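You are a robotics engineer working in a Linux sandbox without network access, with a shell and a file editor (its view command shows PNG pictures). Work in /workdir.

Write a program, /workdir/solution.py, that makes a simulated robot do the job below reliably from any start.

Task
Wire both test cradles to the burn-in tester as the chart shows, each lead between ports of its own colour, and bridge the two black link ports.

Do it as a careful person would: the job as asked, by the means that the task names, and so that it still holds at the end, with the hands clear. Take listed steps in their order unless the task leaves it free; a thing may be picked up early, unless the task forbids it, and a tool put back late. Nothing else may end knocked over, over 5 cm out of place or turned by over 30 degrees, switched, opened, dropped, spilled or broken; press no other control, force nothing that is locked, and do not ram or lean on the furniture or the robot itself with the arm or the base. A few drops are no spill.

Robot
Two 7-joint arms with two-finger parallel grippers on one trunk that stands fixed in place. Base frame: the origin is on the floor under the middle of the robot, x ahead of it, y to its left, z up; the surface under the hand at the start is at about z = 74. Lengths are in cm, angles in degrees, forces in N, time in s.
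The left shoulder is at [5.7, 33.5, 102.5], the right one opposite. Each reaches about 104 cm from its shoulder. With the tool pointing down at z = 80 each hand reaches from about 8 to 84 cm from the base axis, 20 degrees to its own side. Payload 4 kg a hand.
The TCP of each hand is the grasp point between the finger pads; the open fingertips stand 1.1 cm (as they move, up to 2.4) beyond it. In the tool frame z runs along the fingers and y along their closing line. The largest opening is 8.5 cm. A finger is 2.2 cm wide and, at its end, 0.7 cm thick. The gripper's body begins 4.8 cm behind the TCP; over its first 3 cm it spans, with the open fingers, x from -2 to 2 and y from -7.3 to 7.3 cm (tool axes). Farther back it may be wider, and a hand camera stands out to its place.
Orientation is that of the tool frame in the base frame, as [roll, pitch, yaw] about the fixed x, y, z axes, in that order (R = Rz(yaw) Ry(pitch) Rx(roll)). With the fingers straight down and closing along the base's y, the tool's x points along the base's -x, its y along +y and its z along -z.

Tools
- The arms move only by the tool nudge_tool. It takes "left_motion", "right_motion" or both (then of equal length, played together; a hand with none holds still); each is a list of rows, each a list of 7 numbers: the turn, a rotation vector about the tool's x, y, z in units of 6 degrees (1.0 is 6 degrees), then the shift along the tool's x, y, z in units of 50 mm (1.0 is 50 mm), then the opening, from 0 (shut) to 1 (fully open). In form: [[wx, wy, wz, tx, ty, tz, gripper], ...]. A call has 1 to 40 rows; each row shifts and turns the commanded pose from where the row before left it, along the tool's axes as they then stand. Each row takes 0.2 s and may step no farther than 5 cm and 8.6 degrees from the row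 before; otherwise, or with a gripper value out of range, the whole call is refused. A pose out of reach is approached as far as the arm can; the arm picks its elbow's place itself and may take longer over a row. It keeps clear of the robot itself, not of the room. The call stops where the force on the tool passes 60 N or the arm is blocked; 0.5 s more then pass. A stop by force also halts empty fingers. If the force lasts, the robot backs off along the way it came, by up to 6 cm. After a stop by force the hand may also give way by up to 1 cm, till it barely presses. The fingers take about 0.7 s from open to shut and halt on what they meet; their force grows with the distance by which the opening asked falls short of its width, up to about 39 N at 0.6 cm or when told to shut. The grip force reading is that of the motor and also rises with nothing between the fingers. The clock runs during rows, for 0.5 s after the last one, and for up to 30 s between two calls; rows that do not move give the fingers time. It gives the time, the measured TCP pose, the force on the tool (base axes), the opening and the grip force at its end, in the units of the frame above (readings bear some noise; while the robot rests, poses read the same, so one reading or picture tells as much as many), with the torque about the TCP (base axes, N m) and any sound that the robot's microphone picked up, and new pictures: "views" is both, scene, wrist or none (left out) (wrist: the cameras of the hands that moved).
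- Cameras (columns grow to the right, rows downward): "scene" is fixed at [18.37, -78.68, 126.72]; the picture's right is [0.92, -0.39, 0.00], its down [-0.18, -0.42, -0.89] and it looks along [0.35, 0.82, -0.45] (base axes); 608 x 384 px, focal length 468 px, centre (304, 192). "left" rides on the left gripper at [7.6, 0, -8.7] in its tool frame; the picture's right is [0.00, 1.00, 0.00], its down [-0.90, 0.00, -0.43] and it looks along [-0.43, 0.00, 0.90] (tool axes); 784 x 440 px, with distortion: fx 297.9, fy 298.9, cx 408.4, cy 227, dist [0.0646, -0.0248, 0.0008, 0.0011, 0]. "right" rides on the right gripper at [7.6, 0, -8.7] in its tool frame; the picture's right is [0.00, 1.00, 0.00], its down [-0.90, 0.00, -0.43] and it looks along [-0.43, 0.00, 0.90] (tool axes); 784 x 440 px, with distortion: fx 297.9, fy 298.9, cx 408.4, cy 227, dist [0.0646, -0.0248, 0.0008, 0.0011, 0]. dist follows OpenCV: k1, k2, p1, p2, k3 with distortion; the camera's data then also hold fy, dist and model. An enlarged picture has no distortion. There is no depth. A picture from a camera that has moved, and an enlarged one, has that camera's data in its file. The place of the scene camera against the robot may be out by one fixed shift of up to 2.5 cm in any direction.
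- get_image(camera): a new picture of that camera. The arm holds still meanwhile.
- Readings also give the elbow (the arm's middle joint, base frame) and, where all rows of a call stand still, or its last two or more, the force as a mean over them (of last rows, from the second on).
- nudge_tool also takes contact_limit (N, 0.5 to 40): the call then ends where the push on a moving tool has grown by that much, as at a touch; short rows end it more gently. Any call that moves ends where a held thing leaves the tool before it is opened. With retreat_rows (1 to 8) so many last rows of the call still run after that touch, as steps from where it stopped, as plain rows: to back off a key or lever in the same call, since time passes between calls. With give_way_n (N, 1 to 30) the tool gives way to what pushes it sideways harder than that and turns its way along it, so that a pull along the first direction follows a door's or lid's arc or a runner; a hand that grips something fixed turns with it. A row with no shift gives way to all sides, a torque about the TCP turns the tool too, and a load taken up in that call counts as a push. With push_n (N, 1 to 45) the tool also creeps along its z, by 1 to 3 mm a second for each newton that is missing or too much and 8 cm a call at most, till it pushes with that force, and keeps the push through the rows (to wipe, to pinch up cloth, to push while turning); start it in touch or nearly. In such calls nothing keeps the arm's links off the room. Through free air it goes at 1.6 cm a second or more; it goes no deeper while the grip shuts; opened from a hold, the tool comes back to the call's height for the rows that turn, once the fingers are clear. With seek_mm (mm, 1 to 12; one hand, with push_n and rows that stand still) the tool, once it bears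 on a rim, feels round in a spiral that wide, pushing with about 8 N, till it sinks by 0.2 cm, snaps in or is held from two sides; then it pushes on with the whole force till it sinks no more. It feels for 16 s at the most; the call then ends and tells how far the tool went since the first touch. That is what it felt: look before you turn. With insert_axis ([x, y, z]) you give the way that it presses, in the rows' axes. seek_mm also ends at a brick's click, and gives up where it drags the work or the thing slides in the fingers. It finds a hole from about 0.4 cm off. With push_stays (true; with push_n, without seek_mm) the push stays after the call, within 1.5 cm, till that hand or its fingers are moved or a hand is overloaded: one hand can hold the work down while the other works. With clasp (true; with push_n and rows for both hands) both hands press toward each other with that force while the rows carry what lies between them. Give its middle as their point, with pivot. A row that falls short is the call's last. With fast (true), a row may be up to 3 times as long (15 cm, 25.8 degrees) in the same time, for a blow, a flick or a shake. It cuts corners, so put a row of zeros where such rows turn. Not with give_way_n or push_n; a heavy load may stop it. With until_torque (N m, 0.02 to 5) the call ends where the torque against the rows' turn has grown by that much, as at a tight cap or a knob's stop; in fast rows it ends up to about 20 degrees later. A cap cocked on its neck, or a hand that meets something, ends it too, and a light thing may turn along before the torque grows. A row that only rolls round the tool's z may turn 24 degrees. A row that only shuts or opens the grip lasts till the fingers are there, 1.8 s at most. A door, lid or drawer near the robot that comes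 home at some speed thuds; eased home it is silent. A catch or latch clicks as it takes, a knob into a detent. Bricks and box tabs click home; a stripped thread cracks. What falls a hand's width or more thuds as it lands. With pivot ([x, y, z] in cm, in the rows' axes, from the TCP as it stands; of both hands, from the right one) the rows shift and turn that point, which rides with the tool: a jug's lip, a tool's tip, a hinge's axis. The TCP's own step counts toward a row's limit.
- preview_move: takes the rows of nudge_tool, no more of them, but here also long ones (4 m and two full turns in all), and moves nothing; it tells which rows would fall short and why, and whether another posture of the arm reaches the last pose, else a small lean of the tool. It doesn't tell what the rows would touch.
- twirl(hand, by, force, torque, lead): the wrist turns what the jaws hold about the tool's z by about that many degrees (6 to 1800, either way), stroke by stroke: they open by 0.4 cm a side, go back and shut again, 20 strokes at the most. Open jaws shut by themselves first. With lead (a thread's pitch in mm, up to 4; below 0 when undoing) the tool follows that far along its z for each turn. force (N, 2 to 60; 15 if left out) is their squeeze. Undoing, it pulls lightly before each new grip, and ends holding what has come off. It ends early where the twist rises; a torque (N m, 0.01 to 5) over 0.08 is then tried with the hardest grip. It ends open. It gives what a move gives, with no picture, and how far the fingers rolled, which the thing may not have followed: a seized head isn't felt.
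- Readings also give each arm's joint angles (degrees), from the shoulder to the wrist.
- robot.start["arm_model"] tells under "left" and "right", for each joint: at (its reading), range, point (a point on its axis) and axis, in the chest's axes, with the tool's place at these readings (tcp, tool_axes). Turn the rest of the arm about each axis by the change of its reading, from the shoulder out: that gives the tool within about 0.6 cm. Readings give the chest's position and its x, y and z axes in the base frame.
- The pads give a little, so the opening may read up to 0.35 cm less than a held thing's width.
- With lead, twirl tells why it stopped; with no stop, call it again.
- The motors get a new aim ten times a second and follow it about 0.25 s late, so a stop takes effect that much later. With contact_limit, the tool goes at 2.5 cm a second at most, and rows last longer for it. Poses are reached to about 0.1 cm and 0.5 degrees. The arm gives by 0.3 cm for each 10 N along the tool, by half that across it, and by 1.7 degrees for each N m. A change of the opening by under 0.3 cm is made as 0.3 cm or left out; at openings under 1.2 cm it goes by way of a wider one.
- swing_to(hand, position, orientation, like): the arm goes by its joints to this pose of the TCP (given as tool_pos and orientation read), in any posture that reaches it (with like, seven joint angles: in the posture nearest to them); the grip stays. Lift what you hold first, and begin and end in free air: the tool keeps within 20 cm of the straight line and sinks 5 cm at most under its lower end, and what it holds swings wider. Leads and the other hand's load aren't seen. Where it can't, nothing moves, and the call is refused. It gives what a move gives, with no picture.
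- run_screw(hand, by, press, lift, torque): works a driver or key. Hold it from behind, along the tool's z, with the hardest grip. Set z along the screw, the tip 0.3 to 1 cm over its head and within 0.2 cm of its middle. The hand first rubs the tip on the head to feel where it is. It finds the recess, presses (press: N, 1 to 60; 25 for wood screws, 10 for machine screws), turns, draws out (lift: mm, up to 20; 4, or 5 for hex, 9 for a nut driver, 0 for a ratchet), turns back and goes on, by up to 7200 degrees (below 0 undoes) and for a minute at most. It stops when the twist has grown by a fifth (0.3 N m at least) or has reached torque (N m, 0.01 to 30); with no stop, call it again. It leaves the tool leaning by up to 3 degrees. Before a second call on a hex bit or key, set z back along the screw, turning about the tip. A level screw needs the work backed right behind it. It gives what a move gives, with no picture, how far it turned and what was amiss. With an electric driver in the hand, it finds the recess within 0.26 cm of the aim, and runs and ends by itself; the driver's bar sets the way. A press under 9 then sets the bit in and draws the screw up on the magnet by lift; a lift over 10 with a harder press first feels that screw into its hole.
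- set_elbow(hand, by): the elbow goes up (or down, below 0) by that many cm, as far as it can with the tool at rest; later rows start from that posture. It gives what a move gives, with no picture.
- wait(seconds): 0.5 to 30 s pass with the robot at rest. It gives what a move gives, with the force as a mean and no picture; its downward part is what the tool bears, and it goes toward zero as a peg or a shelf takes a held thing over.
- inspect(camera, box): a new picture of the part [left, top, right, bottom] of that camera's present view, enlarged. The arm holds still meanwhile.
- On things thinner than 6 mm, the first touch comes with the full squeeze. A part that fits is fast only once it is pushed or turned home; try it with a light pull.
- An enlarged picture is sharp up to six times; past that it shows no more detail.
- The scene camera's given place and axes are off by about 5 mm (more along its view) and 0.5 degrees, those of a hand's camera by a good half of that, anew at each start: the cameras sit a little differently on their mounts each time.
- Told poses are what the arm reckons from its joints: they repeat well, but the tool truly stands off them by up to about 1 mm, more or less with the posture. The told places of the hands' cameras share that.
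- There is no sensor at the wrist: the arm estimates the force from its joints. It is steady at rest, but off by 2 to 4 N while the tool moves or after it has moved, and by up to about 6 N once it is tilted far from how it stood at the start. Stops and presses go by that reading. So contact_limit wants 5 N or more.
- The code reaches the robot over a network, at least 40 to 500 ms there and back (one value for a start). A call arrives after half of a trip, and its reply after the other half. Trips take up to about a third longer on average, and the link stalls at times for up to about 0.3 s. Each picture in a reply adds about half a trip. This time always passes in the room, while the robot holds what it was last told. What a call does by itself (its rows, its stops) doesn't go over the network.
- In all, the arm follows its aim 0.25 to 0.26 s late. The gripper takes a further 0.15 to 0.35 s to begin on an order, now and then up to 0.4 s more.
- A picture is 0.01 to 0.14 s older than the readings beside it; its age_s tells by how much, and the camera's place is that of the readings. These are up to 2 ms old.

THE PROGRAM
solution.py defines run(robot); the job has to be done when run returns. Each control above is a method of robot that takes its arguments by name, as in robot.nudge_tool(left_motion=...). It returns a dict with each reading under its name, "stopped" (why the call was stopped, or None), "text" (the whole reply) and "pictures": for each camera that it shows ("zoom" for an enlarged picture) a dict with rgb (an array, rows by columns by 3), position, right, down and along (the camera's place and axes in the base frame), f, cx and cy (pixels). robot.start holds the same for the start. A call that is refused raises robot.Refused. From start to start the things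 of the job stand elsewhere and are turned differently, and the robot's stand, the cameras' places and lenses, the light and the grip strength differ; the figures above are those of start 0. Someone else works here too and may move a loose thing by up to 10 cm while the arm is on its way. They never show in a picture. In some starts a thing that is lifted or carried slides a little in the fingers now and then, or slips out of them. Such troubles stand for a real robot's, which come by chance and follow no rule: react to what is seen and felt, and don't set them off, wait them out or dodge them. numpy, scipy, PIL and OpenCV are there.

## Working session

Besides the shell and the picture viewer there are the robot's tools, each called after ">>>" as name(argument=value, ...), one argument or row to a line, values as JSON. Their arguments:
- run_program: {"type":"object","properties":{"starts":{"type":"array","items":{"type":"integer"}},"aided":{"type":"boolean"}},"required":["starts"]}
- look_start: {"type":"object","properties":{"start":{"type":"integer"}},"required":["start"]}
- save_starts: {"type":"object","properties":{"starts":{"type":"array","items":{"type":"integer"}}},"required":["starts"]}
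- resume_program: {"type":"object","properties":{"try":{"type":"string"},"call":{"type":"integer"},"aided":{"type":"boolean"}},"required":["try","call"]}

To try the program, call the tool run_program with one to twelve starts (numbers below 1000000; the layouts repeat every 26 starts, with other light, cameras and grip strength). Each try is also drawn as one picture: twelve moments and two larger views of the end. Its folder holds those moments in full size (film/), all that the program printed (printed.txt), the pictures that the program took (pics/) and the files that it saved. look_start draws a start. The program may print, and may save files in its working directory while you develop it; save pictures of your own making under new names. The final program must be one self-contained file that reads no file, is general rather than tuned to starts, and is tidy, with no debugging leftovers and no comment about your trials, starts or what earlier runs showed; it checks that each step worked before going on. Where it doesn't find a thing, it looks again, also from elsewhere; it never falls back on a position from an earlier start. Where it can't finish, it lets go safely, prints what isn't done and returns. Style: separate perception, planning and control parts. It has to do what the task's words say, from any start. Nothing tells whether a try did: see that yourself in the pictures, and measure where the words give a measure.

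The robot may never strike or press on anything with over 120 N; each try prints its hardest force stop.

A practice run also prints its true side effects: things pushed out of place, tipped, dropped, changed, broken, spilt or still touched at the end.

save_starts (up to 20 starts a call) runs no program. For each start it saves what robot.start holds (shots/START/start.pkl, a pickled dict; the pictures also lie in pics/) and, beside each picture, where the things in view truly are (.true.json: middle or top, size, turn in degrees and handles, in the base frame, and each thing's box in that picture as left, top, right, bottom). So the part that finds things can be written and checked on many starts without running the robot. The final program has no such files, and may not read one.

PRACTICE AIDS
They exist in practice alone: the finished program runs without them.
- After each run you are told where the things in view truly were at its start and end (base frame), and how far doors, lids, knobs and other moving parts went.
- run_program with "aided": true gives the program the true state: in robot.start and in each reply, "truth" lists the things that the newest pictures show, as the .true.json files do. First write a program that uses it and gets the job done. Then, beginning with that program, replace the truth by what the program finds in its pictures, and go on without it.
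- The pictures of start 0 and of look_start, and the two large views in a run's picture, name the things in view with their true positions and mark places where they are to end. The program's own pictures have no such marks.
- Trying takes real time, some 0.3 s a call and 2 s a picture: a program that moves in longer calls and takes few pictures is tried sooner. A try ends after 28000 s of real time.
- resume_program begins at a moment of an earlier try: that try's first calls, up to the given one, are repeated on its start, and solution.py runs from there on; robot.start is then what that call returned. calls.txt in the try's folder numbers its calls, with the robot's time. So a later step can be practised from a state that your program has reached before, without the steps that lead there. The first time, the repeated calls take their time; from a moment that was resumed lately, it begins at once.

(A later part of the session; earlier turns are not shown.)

```bash
cd /workdir; wc -l src/*.py; ls dev; ls runs | tail -20; cat dev/build.sh
```

```text
  160 src/a_model.py
  241 src/b_view.py
  334 src/c_leads.py
  484 src/d_plan.py
  109 src/e_arm.py
  396 src/f_job.py
 1724 total
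base.py
build.sh
call.py
cam.py
ctx_013_start119.py
ctx_013_start127.py
ctx_013_start128.py
ctx_144.py
hooks.py
lg.sh
montage.py
off.py
pick.py
show.sh
story.py
sum.py
t1.py
t10.py
t11.py
t12.py
t13.py
t14.py
t15.py
t16.py
t17.py
t18.py
t19.py
t2.py
t20.py
t21.py
t22.py
t3.py
t4.py
t5.py
t6.py
t7.py
t8.py
t9.py
x1.py
x2.py
x3.py
x4.py
x5.py
026_start149
026_start150
026_start151
026_start152
027_start144
029_start115
029_start144
029_start168
030_start153
030_start154
030_start155
030_start156
030_start157
030_start158
030_start159
030_start160
030_start161
030_start167
030_start168
030_start170
#!/bin/bash
cd /workdir
if [ "$1" = final ]; then cat src/*.py | grep -v '^ *LOG(' > solution.py; else cat src/*.py dev/hooks.py $1 > solution.py; fi
python -c "compile(open('/workdir/solution.py').read(),'s','exec')"
```

```bash
cd /workdir; cat src/a_model.py src/b_view.py
```

```text
"""Wire two test cradles to a burn-in tester and bridge its link ports.

Parts of this file:
  models      what the plugs, the ports and the gripper look like
  perception  camera calibration, port map, loose plugs, cords, obstacles
  planning    which plug to take next, how to reach it and where to put it
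  control     arm motion, picking, plugging in, and the job itself

Lengths are in cm, angles in degrees, forces in N.
"""
import contextlib
import itertools
from dataclasses import dataclass, field

import cv2
import numpy as np
from scipy import ndimage
from scipy.optimize import least_squares
from scipy.spatial import cKDTree
from scipy.spatial.transform import Rotation

# ======================================================================
# Models
# ======================================================================

UP = np.array([0.0, 0.0, 1.0])
SIDE = {"left": 1.0, "right": -1.0}

RED, BLUE, GREEN, YELLOW, BLACK = range(1, 6)
COLOUR_NAME = {RED: "red", BLUE: "blue", GREEN: "green", YELLOW: "yellow", BLACK: "black"}
HUE_RANGE = {RED: (342, 376), BLUE: (208, 242), GREEN: (112, 152), YELLOW: (38, 62)}

# The ports from left to right, and the pairs of them that the chart joins.
CHANNEL = (RED, BLUE, GREEN, YELLOW)
PORT_COLOUR = CHANNEL * 2 + (BLACK, BLACK) + CHANNEL * 2
PORT_PANEL = ("cradle A",) * 4 + ("tester",) * 10 + ("cradle B",) * 4
CHART = [(k, k + 4) for k in (0, 1, 2, 3, 10, 11, 12, 13)] + [(8, 9)]
MATE = {a: b for pair in CHART for a, b in (pair, pair[::-1])}
PANEL_HEIGHT = {"cradle A": 7.6, "tester": 9.2, "cradle B": 7.6}
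PANEL_BORDER, PANEL_DEPTH = 2.6, 15.0
NOMINAL_TABLE = 74.0
PORT_HEIGHT = 4.22
PORT_PITCH = 3.0
HOLE_RADIUS, RING_RADIUS, DISC_RADIUS = 0.24, 0.33, 1.0

# A plug's frame: origin in the middle of its body, x toward the pin.
BODY_HALF_LENGTH, BODY_HALF_WIDTH, BODY_ROUNDING = 1.4, 0.65, 0.2
EDGEWISE_WIDTH = 1.42
PIN_TIP, PIN_RADIUS = 3.0, 0.2
SLEEVE_END, SLEEVE_RADII = -2.5, (0.45, 0.3)
CORD_RADIUS, CORD_LENGTH = 0.2, 38.0

# How far the wrist turns the tool inward from straight ahead; the rest of the circle lies outward.
INWARD_LIMIT = 80.0
FULL_OPENING = 8.5
PAD_HALF_LENGTH = 1.1
# Height over the fingertips, reach beyond the pad's face, half width of the finger.
FINGER_PROFILE = np.array([
    (0.0, 0.8, 1.1), (0.55, 0.8, 1.1), (0.7, 1.25, 1.1), (3.2, 1.55, 1.35), (3.7, 1.7, 1.95),
    (4.4, 3.1, 1.95), (5.1, 3.3, 1.95), (8.7, 5.9, 2.0), (10.5, 5.9, 3.9)])


class Pose:
    """A rigid frame given by its origin p and the columns of R."""

    def __init__(self, p, R):
        self.p, self.R = np.array(p, float), np.array(R, float)

    def __matmul__(self, other):
        return Pose(self.to_world(other.p), self.R @ other.R)

    def inverse(self):
        return Pose(-self.p @ self.R, self.R.T)

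    def to_world(self, points):
        return np.asarray(points, float) @ self.R.T + self.p

    def to_local(self, points):
        return (np.asarray(points, float) - self.p) @ self.R

    def shifted(self, by):
        return Pose(self.p + by, self.R)

    def nudged(self, change):
        """The frame after a shift and a turn (six numbers) along its own axes."""
        return self @ Pose(change[:3], Rotation.from_rotvec(change[3:], degrees=True).as_matrix())

    @property
    def yaw(self):
        """Heading of a plug's x, or of the side that a tool's camera looks to."""
        return np.degrees(np.arctan2(-self.R[0, 1], self.R[1, 1]))


def turn(axis, degrees):
    return Rotation.from_euler(axis, degrees, degrees=True).as_matrix()


def wrap(degrees):
    return (degrees + 180.0) % 360.0 - 180.0


def unit(v):
    return v / np.maximum(np.linalg.norm(v, axis=-1, keepdims=True), 1e-9)


def soften(misses):
    """Residuals for a least-squares fit in which stray matches count for little."""
    return misses / (1 + misses ** 2) ** 0.3


def fingers_down(yaw=0.0, tilt=0.0, roll=0.0):
    """Tool axes with the fingers pointing down, then tilted forward."""
    return turn("z", yaw) @ turn("x", roll) @ turn("y", -tilt) @ np.diag([-1.0, 1.0, -1.0])


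def fingertip_reach(opening):
    """How far the fingertips stand beyond the TCP."""
    return np.sqrt(5.75 ** 2 - (opening / 2 - 0.57) ** 2) - 3.33


def finger_solids(opening):
    """Corner points of convex solids that enclose the fingers, in the tool frame."""
    tip, pad = fingertip_reach(opening), opening / 2
    sections = [
        [(tip, pad, pad + 0.8, 1.1), (tip - 3.8, pad, pad + 0.8, 1.1)],
        [(tip - 0.6, pad + 0.5, pad + 1.3, 0.8), (tip - 3.8, pad + 0.5, pad + 1.8, 1.2)],
        [(tip - 3.7, pad + 0.1, pad + 3.0, 1.9), (-7.0, 0.6, 7.3, 2.0)]]
    return [np.array([(sx * half, side * y, z) for z, inner, outer, half in section
                      for y in (inner, outer) for sx in (-1, 1)])
            for section in sections for side in (-1, 1)]


def in_gripper(points, tool, opening, margin):
    """Which points the hand, with the gap between its fingers, meets on its way along z to this pose."""
    x, y, z = tool.to_local(points).T
    height = fingertip_reach(opening) - z
    reach, half_width = (np.interp(height, FINGER_PROFILE[:, 0], FINGER_PROFILE[:, k]) for k in (1, 2))
    fingers = (height > -margin) & (abs(x) < half_width + margin) & (abs(y) < opening / 2 + reach + margin)
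    camera = (z < -5.5) & (x > 0) & (x < 11) & (abs(y) < 4)
    return fingers | camera


def plug_solids():
    """Surface points of the plug's body and of its cord sleeve, both convex."""
    angles = np.radians(np.arange(0, 360, 15) + 7.5)
    circle = np.column_stack([np.cos(angles), np.sin(angles)])
    section = np.sign(circle) * (BODY_HALF_WIDTH - BODY_ROUNDING) + BODY_ROUNDING * circle

    def ring(x, outline):
        return np.column_stack([np.full(len(outline), x), outline])

    body = [ring(s * x, section * k) for s in (-1, 1)
            for x, k in ((BODY_HALF_LENGTH, 0.92), (BODY_HALF_LENGTH - 0.06, 1.0))]
    sleeve = [ring(-BODY_HALF_LENGTH, SLEEVE_RADII[0] * circle), ring(SLEEVE_END, SLEEVE_RADII[1] * circle)]
    return np.vstack(body), np.vstack(sleeve)


PLUG_BODY, PLUG_SLEEVE = plug_solids()


# ======================================================================
# Perception: pictures
# ======================================================================

HIDDEN = 9


@dataclass
class Camera:
    """What has been learnt about one hand camera."""
    mount_error: np.ndarray = field(default_factory=lambda: np.zeros(6))
    table_colour: np.ndarray = None


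class View:
    """One picture of a hand camera, with the tool's pose and opening at that time."""

    def __init__(self, picture, camera, tool, opening):
        axes = np.column_stack([picture["right"], picture["down"], picture["along"]])
        self.told = Pose(picture["position"], Rotation.from_matrix(axes).as_matrix())
        self.pose = self.told.nudged(camera.mount_error)
        self.tool, self.opening = tool, opening
        self.focal = np.array([picture["f"], picture.get("fy", picture["f"])])
        self.centre = np.array([picture["cx"], picture["cy"]])
        self.dist = np.array(picture.get("dist", np.zeros(5)), float)
        rgb = np.asarray(picture["rgb"], np.float32)
        self.size = np.array(rgb.shape[1::-1])
        if camera.table_colour is None:
            camera.table_colour = np.median(rgb[20:150, 200:600].reshape(-1, 3), axis=0)
        self.rgb = rgb / camera.table_colour.astype(np.float32)
        self.fingers = self.silhouette([tool.to_world(s) for s in finger_solids(opening)], grow=5)
        self.hsv = cv2.cvtColor(cv2.GaussianBlur(self.rgb, (0, 0), 0.6), cv2.COLOR_RGB2HSV)
        self.brightness = min(float(np.median(self.hsv[..., 2][~self.fingers & (self.hsv[..., 1] < 0.2)])), 1.1)
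        self.labels = self._classify()
        self._strengths = {}

    def _classify(self):
        """Each pixel's lead colour, 0 for none and HIDDEN where a finger is."""
        hue, saturation, value = cv2.split(self.hsv)
        labels = np.zeros(hue.shape, np.uint8)
        labels[value < 0.52 * self.brightness] = BLACK
        for colour, (low, high) in HUE_RANGE.items():
            labels[((hue - low) % 360 < high - low) & (saturation > 0.3) & (saturation * value > 0.15)] = colour
        labels[self.fingers] = HIDDEN
        return labels

    def strength(self, colour):
        """How much each pixel looks like a lead of this colour, from 0 to 1."""
        if colour not in self._strengths:
            hue, saturation, value = cv2.split(self.hsv)
            if colour == BLACK:
                strength = (0.8 - value / self.brightness) / 0.45 - 2 * np.maximum(saturation - 0.3, 0)
            else:
                off = (wrap(hue - sum(HUE_RANGE[colour]) / 2) / 24) ** 2
                strength = saturation * value * np.exp(-off * off) / (0.35 + 0.2 * self.brightness)
            self._strengths[colour] = np.clip(strength, 0, 1)
        return self._strengths[colour]

    def _distort(self, x, y):
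        k1, k2, p1, p2, k3 = self.dist
        r2 = np.minimum(x * x + y * y, 3.0)
        gain = 1 + r2 * (k1 + r2 * (k2 + r2 * k3))
        return (x * gain + 2 * p1 * x * y + p2 * (r2 + 2 * x * x),
                y * gain + 2 * p2 * x * y + p1 * (r2 + 2 * y * y))

    def project(self, points, pose=None):
        local = (pose or self.pose).to_local(points)
        depth = np.maximum(local[..., 2], 0.5)
        return np.stack(self._distort(local[..., 0] / depth, local[..., 1] / depth), -1) * self.focal + self.centre

    def rays(self, pixels):
        seen = (np.asarray(pixels, float) - self.centre) / self.focal
        ideal = seen.copy()
        for _ in range(8):
            ideal += seen - np.stack(self._distort(ideal[..., 0], ideal[..., 1]), -1)
        return np.concatenate([ideal, np.ones_like(ideal[..., :1])], -1) @ self.pose.R.T

    def on_level(self, pixels, z):
        """Where the pixels' rays meet the level plane at height z."""
        rays = self.rays(pixels)
        return self.pose.p + rays * ((z - self.pose.p[2]) / np.minimum(rays[..., 2:], -1e-3))

    def silhouette(self, solids, grow=0):
        mask = np.zeros(self.size[::-1], np.uint8)
        for solid in solids:
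            outline = cv2.convexHull(np.round(self.project(solid) - 0.5).clip(-9e3, 9e3).astype(np.int32))
            cv2.fillConvexPoly(mask, outline, 1)
        return cv2.dilate(mask, np.ones((2 * grow + 1,) * 2, np.uint8)) > 0

    def labels_at(self, points, labels=None):
        return sample(self.labels if labels is None else labels, self.project(points), cv2.INTER_NEAREST, HIDDEN)


def sample(image, pixels, mode=cv2.INTER_LINEAR, outside=0):
    """The image's values at an array of pixel positions of any shape."""
    shape, flat = pixels.shape[:-1], pixels.reshape(-1, 2).astype(np.float32) - 0.5
    padded = np.zeros((len(flat) // 1024 + 1, 1024, 2), np.float32)
    padded.reshape(-1, 2)[:len(flat)] = flat
    values = cv2.remap(image, padded, None, mode, borderMode=cv2.BORDER_CONSTANT, borderValue=outside)
    return values.reshape((-1,) + image.shape[2:])[:len(flat)].reshape(shape + image.shape[2:])


# ======================================================================
# Perception: ports
# ======================================================================

class Rig:
    """The row of ports and the three boxes that carry them."""

    def __init__(self, ports):
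        self.ports = np.array(ports, float)
        along = np.linalg.svd(self.ports[:, :2] - self.ports[:, :2].mean(0))[2][0]
        self.yaw = np.degrees(np.arctan(-along[0] / along[1]))
        self.table = np.median(self.ports[:, 2]) - PORT_HEIGHT
        self.frame = Pose([*self.ports[:, :2].mean(0), self.table], turn("z", self.yaw))
        self.inward, self.leftward = self.frame.R[:, 0], self.frame.R[:, 1]

    def port_pose(self, port):
        return Pose(self.ports[port], self.frame.R)

    def seat(self, port):
        """The pose of a plug that is home in this port."""
        return self.port_pose(port).shifted(-BODY_HALF_LENGTH * self.inward)

    def depth(self, points):
        """How far points lie in front of the panels."""
        return -self.frame.to_local(points)[..., 0]

    def shortfall(self, port, pose):
        """How far a plug in this pose has still to go into the port."""
        return (self.seat(port).p - pose.p) @ self.inward

    def boxes(self):
        """The low and high corner of each box, in the rig's frame."""
        offsets = self.frame.to_local(self.ports)[:, 1]
        for panel, height in PANEL_HEIGHT.items():
            span = offsets[np.array(PORT_PANEL) == panel]
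            yield (np.array([0, span.min() - PANEL_BORDER, 0]),
                   np.array([PANEL_DEPTH, span.max() + PANEL_BORDER, height]))

    def in_boxes(self, points, margin=0.0):
        local = self.frame.to_local(points)
        return np.any([((local > low - margin) & (local < high + margin)).all(-1) for low, high in self.boxes()], 0)


def find_rig(view):
    """A rough port map from one picture that shows all four channels, or None."""
    spots = {}
    for colour in CHANNEL:
        _, _, stats, centres = cv2.connectedComponentsWithStats((view.labels == colour).astype(np.uint8))
        plausible = (stats[:, 4] > 25) & (stats[:, 4] < 900)
        spots[colour] = view.on_level(centres[plausible] + 0.5, NOMINAL_TABLE + PORT_HEIGHT)
    channels = []
    for first in spots[RED]:
        row = [first]
        for colour in CHANNEL[1:]:
            gaps = np.linalg.norm(spots[colour] - (row[-1] - [0, PORT_PITCH, 0]), axis=1)
            if len(gaps) and gaps.min() < 0.9:
                row.append(spots[colour][gaps.argmin()])
        if len(row) == len(CHANNEL):
            channels.append(np.array(row))
    channels.sort(key=lambda row: -row[0, 1])
    for rows in itertools.combinations(channels, 4):
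        middle = (rows[1][-1] + rows[2][0]) / 2
        half = unit(rows[1][-1] - rows[2][0]) * PORT_PITCH / 2
        rig = Rig(np.vstack([rows[0], rows[1], middle + half, middle - half, rows[2], rows[3]]))
        if abs(rig.frame.to_local(rig.ports)[:, 0]).max() < 1.0:
            return rig
    return None


def locate_port(view, guess, radius, search):
    """The pixel of an empty port's middle near the guessed pose, or None.

    The panel is rectified and matched with the port's pattern out to the
    given radius; in the weakest colour channel all ports look alike.
    """
    step = radius / 30
    ticks = step * np.arange(-30 - round(search / step), 31 + round(search / step))
    pixels = view.project(guess.to_world(np.stack(np.broadcast_arrays(0.0, ticks[None], ticks[:, None]), -1)))
    patch = sample(view.rgb.min(2), pixels)
    r = step * np.hypot(*np.mgrid[-30:31, -30:31])
    pattern = np.select([r < HOLE_RADIUS, r < RING_RADIUS, r < DISC_RADIUS], [0.25, 0.8, 0.27], 1.0)
    match = cv2.matchTemplate(patch, cv2.GaussianBlur(pattern.astype(np.float32), (0, 0), 0.04 / step),
                              cv2.TM_CCOEFF_NORMED)
    row, col = np.unravel_index(match.argmax(), match.shape)
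    if match[row, col] < 0.6 or not (0 < row < len(match) - 1 and 0 < col < len(match) - 1):
        return None
    offset = [ticks[30 + i] + step * (c - a) / (2 * (2 * b - a - c) + 1e-9)
              for i, (a, b, c) in ((col, match[row, col - 1:col + 2]), (row, match[row - 1:row + 2, col]))]
    return view.project(guess.to_world([0.0, *offset]))


def sight_ports(view, rig, search):
    """The numbers and pixels of the empty ports that this view shows well."""
    corners = 1.6 * np.array([(0, a, b) for a in (-1, 0, 1) for b in (-1, 0, 1)])
    found = {k: locate_port(view, rig.port_pose(k), 1.25, search) for k in range(len(rig.ports))
             if (view.labels_at(rig.port_pose(k).to_world(corners)) != HIDDEN).all()
             and unit(rig.ports[k] - view.pose.p) @ rig.inward > 0.45}
    ports = [k for k in found if found[k] is not None]
    return ports, np.array([found[k] for k in ports]).reshape(-1, 2)


def calibrate(views, rig):
    """Fit the camera's mounting error and the ports to pictures from several sides.

    Returns the error, the port map in this arm's own reckoning and the number
    of sightings of each port that agree with the fit.
    """
    frame, offsets = rig.frame, rig.frame.to_local(rig.ports)[:, 1]
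    nominal = np.column_stack([np.zeros(len(offsets)), offsets, np.full(len(offsets), PORT_HEIGHT)])
    spread = np.concatenate([[0.3] * 3 + [0.4] * 3, [1, 1, 0.02, 0.05, 0.01, 1], [0.02, 0.3, 0.02] * len(offsets)])
    expected = np.zeros(len(spread))
    expected[8] = NOMINAL_TABLE - rig.table

    def ports_of(x):
        return frame.nudged(x[6:12]).to_world(nominal + x[12:].reshape(-1, 3))

    def misses(x):
        ports = ports_of(x)
        return [view.project(ports[seen], view.told.nudged(x[:6])) - pixels
                for view, (seen, pixels) in zip(views, sightings)]

    def residuals(x):
        pitches = np.diff(offsets + x[13::3])[abs(np.diff(offsets) + PORT_PITCH) < 0.5] + PORT_PITCH
        return np.concatenate([soften(miss.ravel() / 0.8) for miss in misses(x)]
                              + [(x - expected) / spread, pitches / 0.02])

    best = expected
    for search in (1.4, 0.6):
        sightings = [sight_ports(view, rig, search) for view in views]
        best = least_squares(residuals, best, x_scale=spread, max_nfev=15).x
        rig = Rig(ports_of(best))
        for view in views:
            view.pose = view.told.nudged(best[:6])
    support = np.zeros(len(offsets), int)
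    for (seen, _), miss in zip(sightings, misses(best)):
        support[seen] += np.linalg.norm(miss, axis=1) < 2.5
    return best[:6], rig, support
```

```bash
cd /workdir; cat src/c_leads.py
```

```text
# ======================================================================
# Perception: plugs and cords
# ======================================================================

VOXEL = 0.2
# How far a fit may move a plug along and about its own axes.
LYING_SPREAD = np.array([0.6, 0.6, 0.3, 2.0, 8.0, 15.0])
READY_SPREAD = np.array([0.5, 0.5, 0.02, 0.5, 1.0, 10.0])
HELD_SPREAD = np.array([0.3, 0.15, 0.15, 0.5, 3.0, 1.0])


@dataclass(eq=False)
class Plug:
    colour: int
    pose: Pose
    port: int = None
    quality: float = 1.0
    partner: "Plug" = None
    cord: np.ndarray = None

    @property
    def anchor(self):
        """The port in which the lead's other plug sticks, if it does."""
        return None if self.partner is None else self.partner.port


@dataclass
class Scene:
    """What one survey shows: the plugs, loose or seated, and points along all the cords."""
    plugs: list
    cords: np.ndarray

    @property
    def loose(self):
        return [plug for plug in self.plugs if plug.port is None]

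    @property
    def seated(self):
        return {plug.port: plug for plug in self.plugs if plug.port is not None}


def grid_points(low, high, step):
    ticks = [np.arange(a, b, step, dtype=np.float32) for a, b in zip(low, high)]
    return np.stack(np.meshgrid(*ticks, indexing="ij"), -1).reshape(-1, 3)


def carve(views, label_maps, points):
    """Keep the points that no view shows as empty, with each view's label for them."""
    labels = np.zeros((len(points), 0), np.uint8)
    for view, label_map in zip(views, label_maps):
        seen = view.labels_at(points, label_map)
        points, labels = points[seen > 0], np.column_stack([labels, seen])[seen > 0]
    return points, labels


def by_colour(points, labels):
    """Sort carved points by the colour that most of the views give them."""
    needed = np.maximum(2, 0.6 * (labels != HIDDEN).sum(1))
    return {colour: points[(labels == colour).sum(1) >= needed] for colour in COLOUR_NAME}


def cord_cores(voxels):
    """The middle of each upright run of voxels."""
    starts = np.flatnonzero(np.linalg.norm(np.diff(voxels, axis=0, prepend=np.zeros((1, 3))), axis=1) > 1.1 * VOXEL)
    return (voxels[starts] + voxels[np.append(starts[1:], len(voxels))[:len(starts)] - 1]) / 2


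def find_clutter(views, rig, low, high):
    """The points filled by things that stand on the table and are neither leads nor boxes."""
    maps = []
    for view in views:
        _, saturation, value = cv2.split(cv2.GaussianBlur(view.hsv, (0, 0), 0.8))
        edges = cv2.morphologyEx(value, cv2.MORPH_GRADIENT, np.ones((3, 3), np.uint8)) > 0.09 * view.brightness
        odd = (edges | (saturation > 0.25) | (value > 1.3 * view.brightness)).astype(np.uint8)
        odd[cv2.dilate(view.labels, np.ones((7, 7), np.uint8)) > 0] = 0
        for operation, size in ((cv2.MORPH_CLOSE, 17), (cv2.MORPH_TOPHAT, 55), (cv2.MORPH_OPEN, 15)):
            odd = cv2.morphologyEx(odd, operation, cv2.getStructuringElement(cv2.MORPH_ELLIPSE, (size, size)))
        maps.append(np.where(odd > 0, 1, np.where(view.labels > 0, HIDDEN, 0)).astype(np.uint8))
    points, labels = carve(views, maps, grid_points([*low[:2], rig.table + 1.5], high, 2 * VOXEL))
    return points[((labels == 1).sum(1) >= 3) & ~rig.in_boxes(points, 2.0)]


def plug_outline(view, pose):
    """Points of the plug's frame along its outline in this view, and their outward normals."""
    hulls = []
    for solid in (PLUG_BODY, PLUG_SLEEVE):
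        pixels = view.project(pose.to_world(solid)).astype(np.float32)
        order = cv2.convexHull(pixels, returnPoints=False).ravel()
        hulls.append((solid[np.append(order, order[0])], pixels[np.append(order, order[0])]))
    points, normals = [], []
    for (corners, pixels), (_, other), count in zip(hulls, hulls[::-1], (56, 24)):
        run = np.append(0, np.cumsum(np.linalg.norm(np.diff(pixels, axis=0), axis=1)))
        marks = (np.arange(count) + 0.5) * run[-1] / count
        side = np.searchsorted(run, marks) - 1
        share = ((marks - run[side]) / (run[side + 1] - run[side]))[:, None]
        along = pixels[side + 1] - pixels[side]
        spots = corners[side] + share * (corners[side + 1] - corners[side])
        free = np.array([cv2.pointPolygonTest(other, tuple(map(float, q)), False) < 0
                         for q in pixels[side] + share * along])
        free &= (abs(spots[:, 0]) < BODY_HALF_LENGTH - 0.1) | (abs(spots[:, 1]) > CORD_RADIUS + 0.05)
        points.append(spots[free])
        normals.append(unit(along[free, ::-1] * [1, -1]))
    return np.vstack(points), np.vstack(normals)


def match_edges(view, colour, pose, reach):
    """Pair the plug's outline with the edges of its colour that lie within reach.

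    Returns the outline points, their normals, the edge pixels, the picture's
    scale in pixels a cm, and how many outline points were in plain view.
    """
    points, normals = plug_outline(view, pose)
    pixels = view.project(pose.to_world(points))
    scale = view.focal[0] / view.pose.to_local(pose.p)[2]
    step = max(0.5, scale / 50)
    offsets = step * np.arange(-round(reach * scale / step) - 3, round(reach * scale / step) + 4)
    lines = pixels[:, None] + offsets[:, None] * normals[:, None]
    profile = sample(view.strength(colour), lines)
    fall = np.pad(profile[:, :-4] - profile[:, 4:], ((0, 0), (2, 2)))
    peak = (fall * np.exp(-0.5 * (offsets / (reach * scale)) ** 2)).argmax(1)
    weight = np.maximum(fall, 0) ** 2 * (abs(np.arange(len(offsets)) - peak[:, None]) <= 3) + 1e-12
    edges = pixels + normals * ((weight * offsets).sum(1) / weight.sum(1))[:, None]
    inside, outside = (sample(view.labels, pixels + normals * scale * k, cv2.INTER_NEAREST, HIDDEN)
                       for k in (-0.15, 0.15))
    plain = np.isin(inside, (0, colour, BLACK)) & (outside != HIDDEN)
    good = plain & (fall[np.arange(len(fall)), peak] > 0.15)
    return points[good], normals[good], edges[good], scale, plain.sum()


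def fit_plug(views, colour, guess, spread, reaches=(0.5, 0.3, 0.2)):
    """Refine a plug's pose on its outline in the views; spread says how far each axis may move.

    Returns the pose and the share of the visible outline that it explains.
    """
    def misses(x):
        pose = guess.nudged(x[:6])
        return np.concatenate([((view.project(pose.to_world(points)) - edges) * normals).sum(1) / scale + x[6]
                               for view, (points, normals, edges, scale, _) in zip(views, matches)])

    def residuals(x):
        return np.concatenate([0.5 * soften(misses(x) / 0.05), x / np.append(spread, 0.02)])

    best = np.zeros(7)
    for reach in reaches:
        matches = [match_edges(view, colour, guess.nudged(best[:6]), reach) for view in views]
        best = least_squares(residuals, best, x_scale=np.append(spread, 0.02), max_nfev=8).x
    visible = sum(match[-1] for match in matches)
    return guess.nudged(best[:6]), (abs(misses(best)) < 0.1).sum() / max(visible, 20 * len(views))


def best_views(views, point):
    """The nearest views in which a point is not hidden."""
    return sorted(views, key=lambda view: (view.labels_at(point) == HIDDEN, np.linalg.norm(view.pose.p - point)))[:4]


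def plug_template():
    """Probe points round a lying plug, weighted up where it is and down where it is not."""
    groups = [(np.arange(-1.2, 1.3, 0.4), (-0.5, 0, 0.5), 1.0), ((-1.8, -2.2, -2.6), (0,), 0.3),
              ((1.9, 2.3), (-0.5, 0, 0.5), -0.4), ((-2.0, -2.4), (-0.8, 0.8), -0.2), ((-1, 0, 1), (-1.1, 1.1), -0.25)]
    probes = np.array([(x, y, 0, weight / len(xs) / len(ys)) for xs, ys, weight in groups for x in xs for y in ys])
    return probes[:, :3], probes[:, 3]


def find_loose_plugs(views, colour, voxels, table, doubt):
    """The plugs of one colour that lie on the table or on other leads; with more doubt, weaker signs will do."""
    voxels = voxels[(voxels[:, 2] > table + 0.6) & (voxels[:, 2] < table + 2.2 + 0.6 * doubt)]
    if len(voxels) < 50:
        return []
    origin = voxels.min(0) - [4, 4, 0]
    cells = np.round((voxels - origin) / VOXEL).astype(int)
    filled = np.zeros(cells.max(0) + [21, 21, 1], np.uint8)
    filled[tuple(cells.T)] = 1
    thick = np.argwhere(ndimage.uniform_filter(filled.astype(np.float32), (5, 5, 1)) > 0.8)
    thick = thick[thick[:, 2] % 2 == 0]
    probes, weights = plug_template()
    yaws = np.arange(-180, 180, 10)
    scores = np.zeros((len(thick), len(yaws)))
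    for k, yaw in enumerate(yaws):
        spots = thick[:, None] + np.round(probes @ turn("z", yaw).T / VOXEL).astype(int)
        scores[:, k] = filled[spots[..., 0], spots[..., 1], spots[..., 2]] @ weights
    centres, merit = origin + VOXEL * thick, scores.max(1, initial=0) - 0.015 * thick[:, 2]
    plugs = []
    while len(merit) and merit.max() > 0.75 - 0.06 * doubt:
        best = merit.argmax()
        guess = Pose(centres[best], turn("z", yaws[scores[best].argmax()]))
        pose, quality = fit_plug(best_views(views, guess.p), colour, guess, LYING_SPREAD)
        needed = 0.55 - 0.04 * doubt - 0.3 * max(merit[best] - 1, 0)
        found = quality > needed and all(np.linalg.norm(pose.p - plug.pose.p) > 1.0 for plug in plugs)
        if found:
            plugs.append(Plug(colour, pose, quality=quality))
            merit[(abs(pose.to_local(centres)[:, :2]) < [2.2, 0.9]).all(1)] = 0
        merit[(abs(guess.to_local(centres)[:, :2]) < [1.0, 0.6]).all(1)] = 0
    return plugs


def outline_contrast(view, colour, pose, shifts):
    """For each shift along the plug's axes, how well the outline of its rear half lies on edges of its colour."""
    points, normals = plug_outline(view, pose)
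    rear = points[:, 0] < 0
    weights = np.where(abs(points[rear, 0] + BODY_HALF_LENGTH) < 0.07, 3.0, 1.0)
    pixels = view.project(pose.to_world(points[rear] + shifts[:, None]))
    outward = normals[rear] * view.focal[0] / view.pose.to_local(pose.p)[2]
    strength = view.strength(colour)
    steps = sum(sample(strength, pixels - gap * outward) - sample(strength, pixels + gap * outward)
                for gap in (0.05, 0.12, 0.25))
    return (steps * (sample(view.labels, pixels, cv2.INTER_NEAREST, HIDDEN) != HIDDEN)) @ weights


def fit_seated_plug(views, rig, port):
    """The plug that sticks in this port, be it home or not; each view may be a little off to the side."""
    seat, colour = rig.seat(port), PORT_COLOUR[port]
    asides = np.outer(np.arange(-0.7, 0.71, 0.05), [0, 1, 0])
    outs = np.outer(np.arange(-0.3, 1.7, 0.02), [-1, 0, 0])
    contrast = 0
    for view in views:
        aside = asides[outline_contrast(view, colour, seat, asides).argmax()]
        contrast += outline_contrast(view, colour, seat, outs + aside)
    return Plug(colour, Pose(seat.to_world(outs[contrast.argmax()]), seat.R), port)


def find_seated_plugs(views, colour, voxels, rig):
    ports = [port for port, own in enumerate(PORT_COLOUR) if own == colour
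             and (abs(rig.seat(port).to_local(voxels) + [0.7, 0, 0]) < [0.6, 0.5, 0.5]).all(1).sum() > 50]
    return [fit_seated_plug(best_views(views, rig.seat(port).p), rig, port) for port in ports]


def fit_held_plug(view, colour, held):
    """A plug's pose in the tool's frame, also after it has slid between the pads, and the quality of that fit.

    A plug that was taken by its edges is fitted so; its pose is given without that roll.
    """
    edgewise = view.opening > EDGEWISE_WIDTH
    roll = np.array([0, 0, 0, 45.0 * edgewise, 0, 0])
    spread = np.maximum(HELD_SPREAD, edgewise * np.array([0, 0, 0, 3, 3, 3]))
    pose, quality = fit_plug([view], colour, (view.tool @ held).nudged(roll), spread)
    if quality < 0.55:
        for ahead, down, pitch in itertools.product((-0.6, 0.0, 0.6), (0.0, 0.5), (-16.0, 0.0, 16.0)):
            guess = (view.tool @ held).nudged([ahead, 0, -down, 0, pitch, 0]).nudged(roll)
            other, share = fit_plug([view], colour, guess, spread * [1, 1, 2, 1, 3, 1])
            if share > max(quality, 0.3) + 0.08:
                pose, quality = other, share - 0.08
    pose = view.tool.inverse() @ pose
    left = unit(np.cross(pose.R[:, 0], [0, 0, 1]))
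    return Pose(pose.p, np.column_stack([pose.R[:, 0], left, np.cross(pose.R[:, 0], left)])), quality


def cord_on_pin(view, colour, held):
    """Whether another lead's cord hangs over the front of the plug in the hand."""
    line = [(x, 0, BODY_HALF_WIDTH) for x in np.arange(0.6, BODY_HALF_LENGTH - 0.1, 0.05)]
    line += [(x, 0, PIN_RADIUS) for x in np.arange(BODY_HALF_LENGTH + 0.5, PIN_TIP - 0.2, 0.05)]
    labels = view.labels_at((view.tool @ held).to_world(line))
    return np.isin(labels, [other for other in CHANNEL if other != colour]).sum() >= 4


def trace_cord(plug, others, tree):
    """Follow a plug's cord, seen from above, by a beam search.

    Returns the cost of arriving at each of the other plugs, and the first stretch of the cord.
    """
    step, bends = 0.5, np.radians([-36, -18, -7, 0, 7, 18, 36])
    ends = [(other.pose.to_world([SLEEVE_END, 0, 0])[:2], unit(other.pose.R[:2, 0])) for other in others]
    tips = plug.pose.to_world([SLEEVE_END, 0, 0])[None, :2]
    headings, costs = np.array([np.arctan2(-plug.pose.R[1, 0], -plug.pose.R[0, 0])]), np.zeros(1)
    arrival, beginnings = np.full(len(others), np.inf), tips[:, None]
    for count in range(1, round(1.1 * CORD_LENGTH / step)):
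        parent, bend = np.repeat(np.arange(len(costs)), len(bends)), np.tile(bends, len(costs))
        headings = headings[parent] + bend
        ways = np.column_stack([np.cos(headings), np.sin(headings)])
        tips = tips[parent] + step * ways
        off_cord = np.clip(tree.query(tips, distance_upper_bound=0.7)[0] - 0.15, 0, 0.5)
        costs = costs[parent] + 2 * off_cord + 2 * bend ** 2
        order = costs.argsort()
        states = np.column_stack([tips / 0.3, headings / 0.25]).round()[order] @ [1e8, 1e4, 1]
        keep = order[np.sort(np.unique(states, return_index=True)[1])[:500]]
        tips, headings, costs, ways = tips[keep], headings[keep], costs[keep], ways[keep]
        if count * step <= 14:
            beginnings = np.concatenate([beginnings[parent[keep]], tips[:, None]], axis=1)
        if count * step > 0.6 * CORD_LENGTH:
            for k, (end, way) in enumerate(ends):
                total = costs + 3 * np.linalg.norm(tips - end, axis=1) + 4 * (1 - ways @ way)
                arrival[k] = min(arrival[k], total.min())
    return arrival, beginnings[0]


def pair_plugs(plugs, voxels, rig):
    """Find out which plugs of one colour share a cord, leaving out the leads that are in at both ends.

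    Where cords cross, loose plugs that lie side by side are the likelier pair.
    Where a cord cannot be followed, the plugs that are left over on one side belong together.
    """
    def closeness(a, b):
        apart = np.linalg.norm(plugs[a].pose.p - plugs[b].pose.p)
        return np.clip(2 - apart / 6, 0, 1) * (plugs[a].port is None and plugs[b].port is None)

    used = {plug.port for plug in plugs}
    plugs = [plug for plug in plugs if plug.port is None or MATE[plug.port] not in used]
    if len(plugs) < 2:
        return
    tree = cKDTree(voxels[(np.diff(voxels[:, :2], axis=0, prepend=0) != 0).any(1), :2])
    costs = np.zeros((len(plugs),) * 2)
    for k, plug in enumerate(plugs):
        costs[k], plug.cord = trace_cord(plug, plugs, tree)
    costs = np.minimum(costs, costs.T)
    offsets = [rig.frame.to_local(plug.pose.p)[1] for plug in plugs]
    pairs = itertools.combinations(range(len(plugs)), 2)
    for a, b in sorted(pairs, key=lambda pair: costs[pair] - 1.5 * closeness(*pair)):
        one_side = offsets[a] * offsets[b] > 0 and abs(offsets[a] - offsets[b]) < 30
        plausible = costs[a, b] < 20 or plugs[a].colour == BLACK or one_side or closeness(a, b) == 1
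        if plausible and plugs[a].partner is None and plugs[b].partner is None:
            plugs[a].partner, plugs[b].partner = plugs[b], plugs[a]


def read_scene(views, rig, low, high, doubt):
    """Find the plugs and cords between two corners of the bench."""
    maps = [np.where(view.labels > 0, view.labels, cv2.dilate(view.labels, np.ones((3, 3), np.uint8)))
            for view in views]
    points, labels = carve(views, maps, grid_points(low, high, VOXEL))
    clear = ~rig.in_boxes(points, 0.5)
    points, labels = points[clear], labels[clear]
    plugs = []
    for colour, voxels in by_colour(points, labels).items():
        seated = find_seated_plugs(views, colour, voxels, rig)
        loose = [plug for plug in find_loose_plugs(views, colour, voxels, rig.table, doubt)
                 if all(np.linalg.norm(plug.pose.p - other.pose.p) > 2.0 for other in seated)]
        room = max(PORT_COLOUR.count(colour) - len(seated), 0)
        found = seated + sorted(loose, key=lambda plug: -plug.quality)[:room]
        pair_plugs(found, voxels, rig)
        plugs += found
    solids = [plug.pose.to_world(solid) for plug in plugs for solid in (PLUG_BODY, PLUG_SLEEVE)]
    for k, view in enumerate(views):
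        labels[view.labels_at(points, view.silhouette(solids, grow=3).astype(np.uint8)) > 0, k] = HIDDEN
    return Scene(plugs, np.vstack([cord_cores(voxels) for voxels in by_colour(points, labels).values()]))
```

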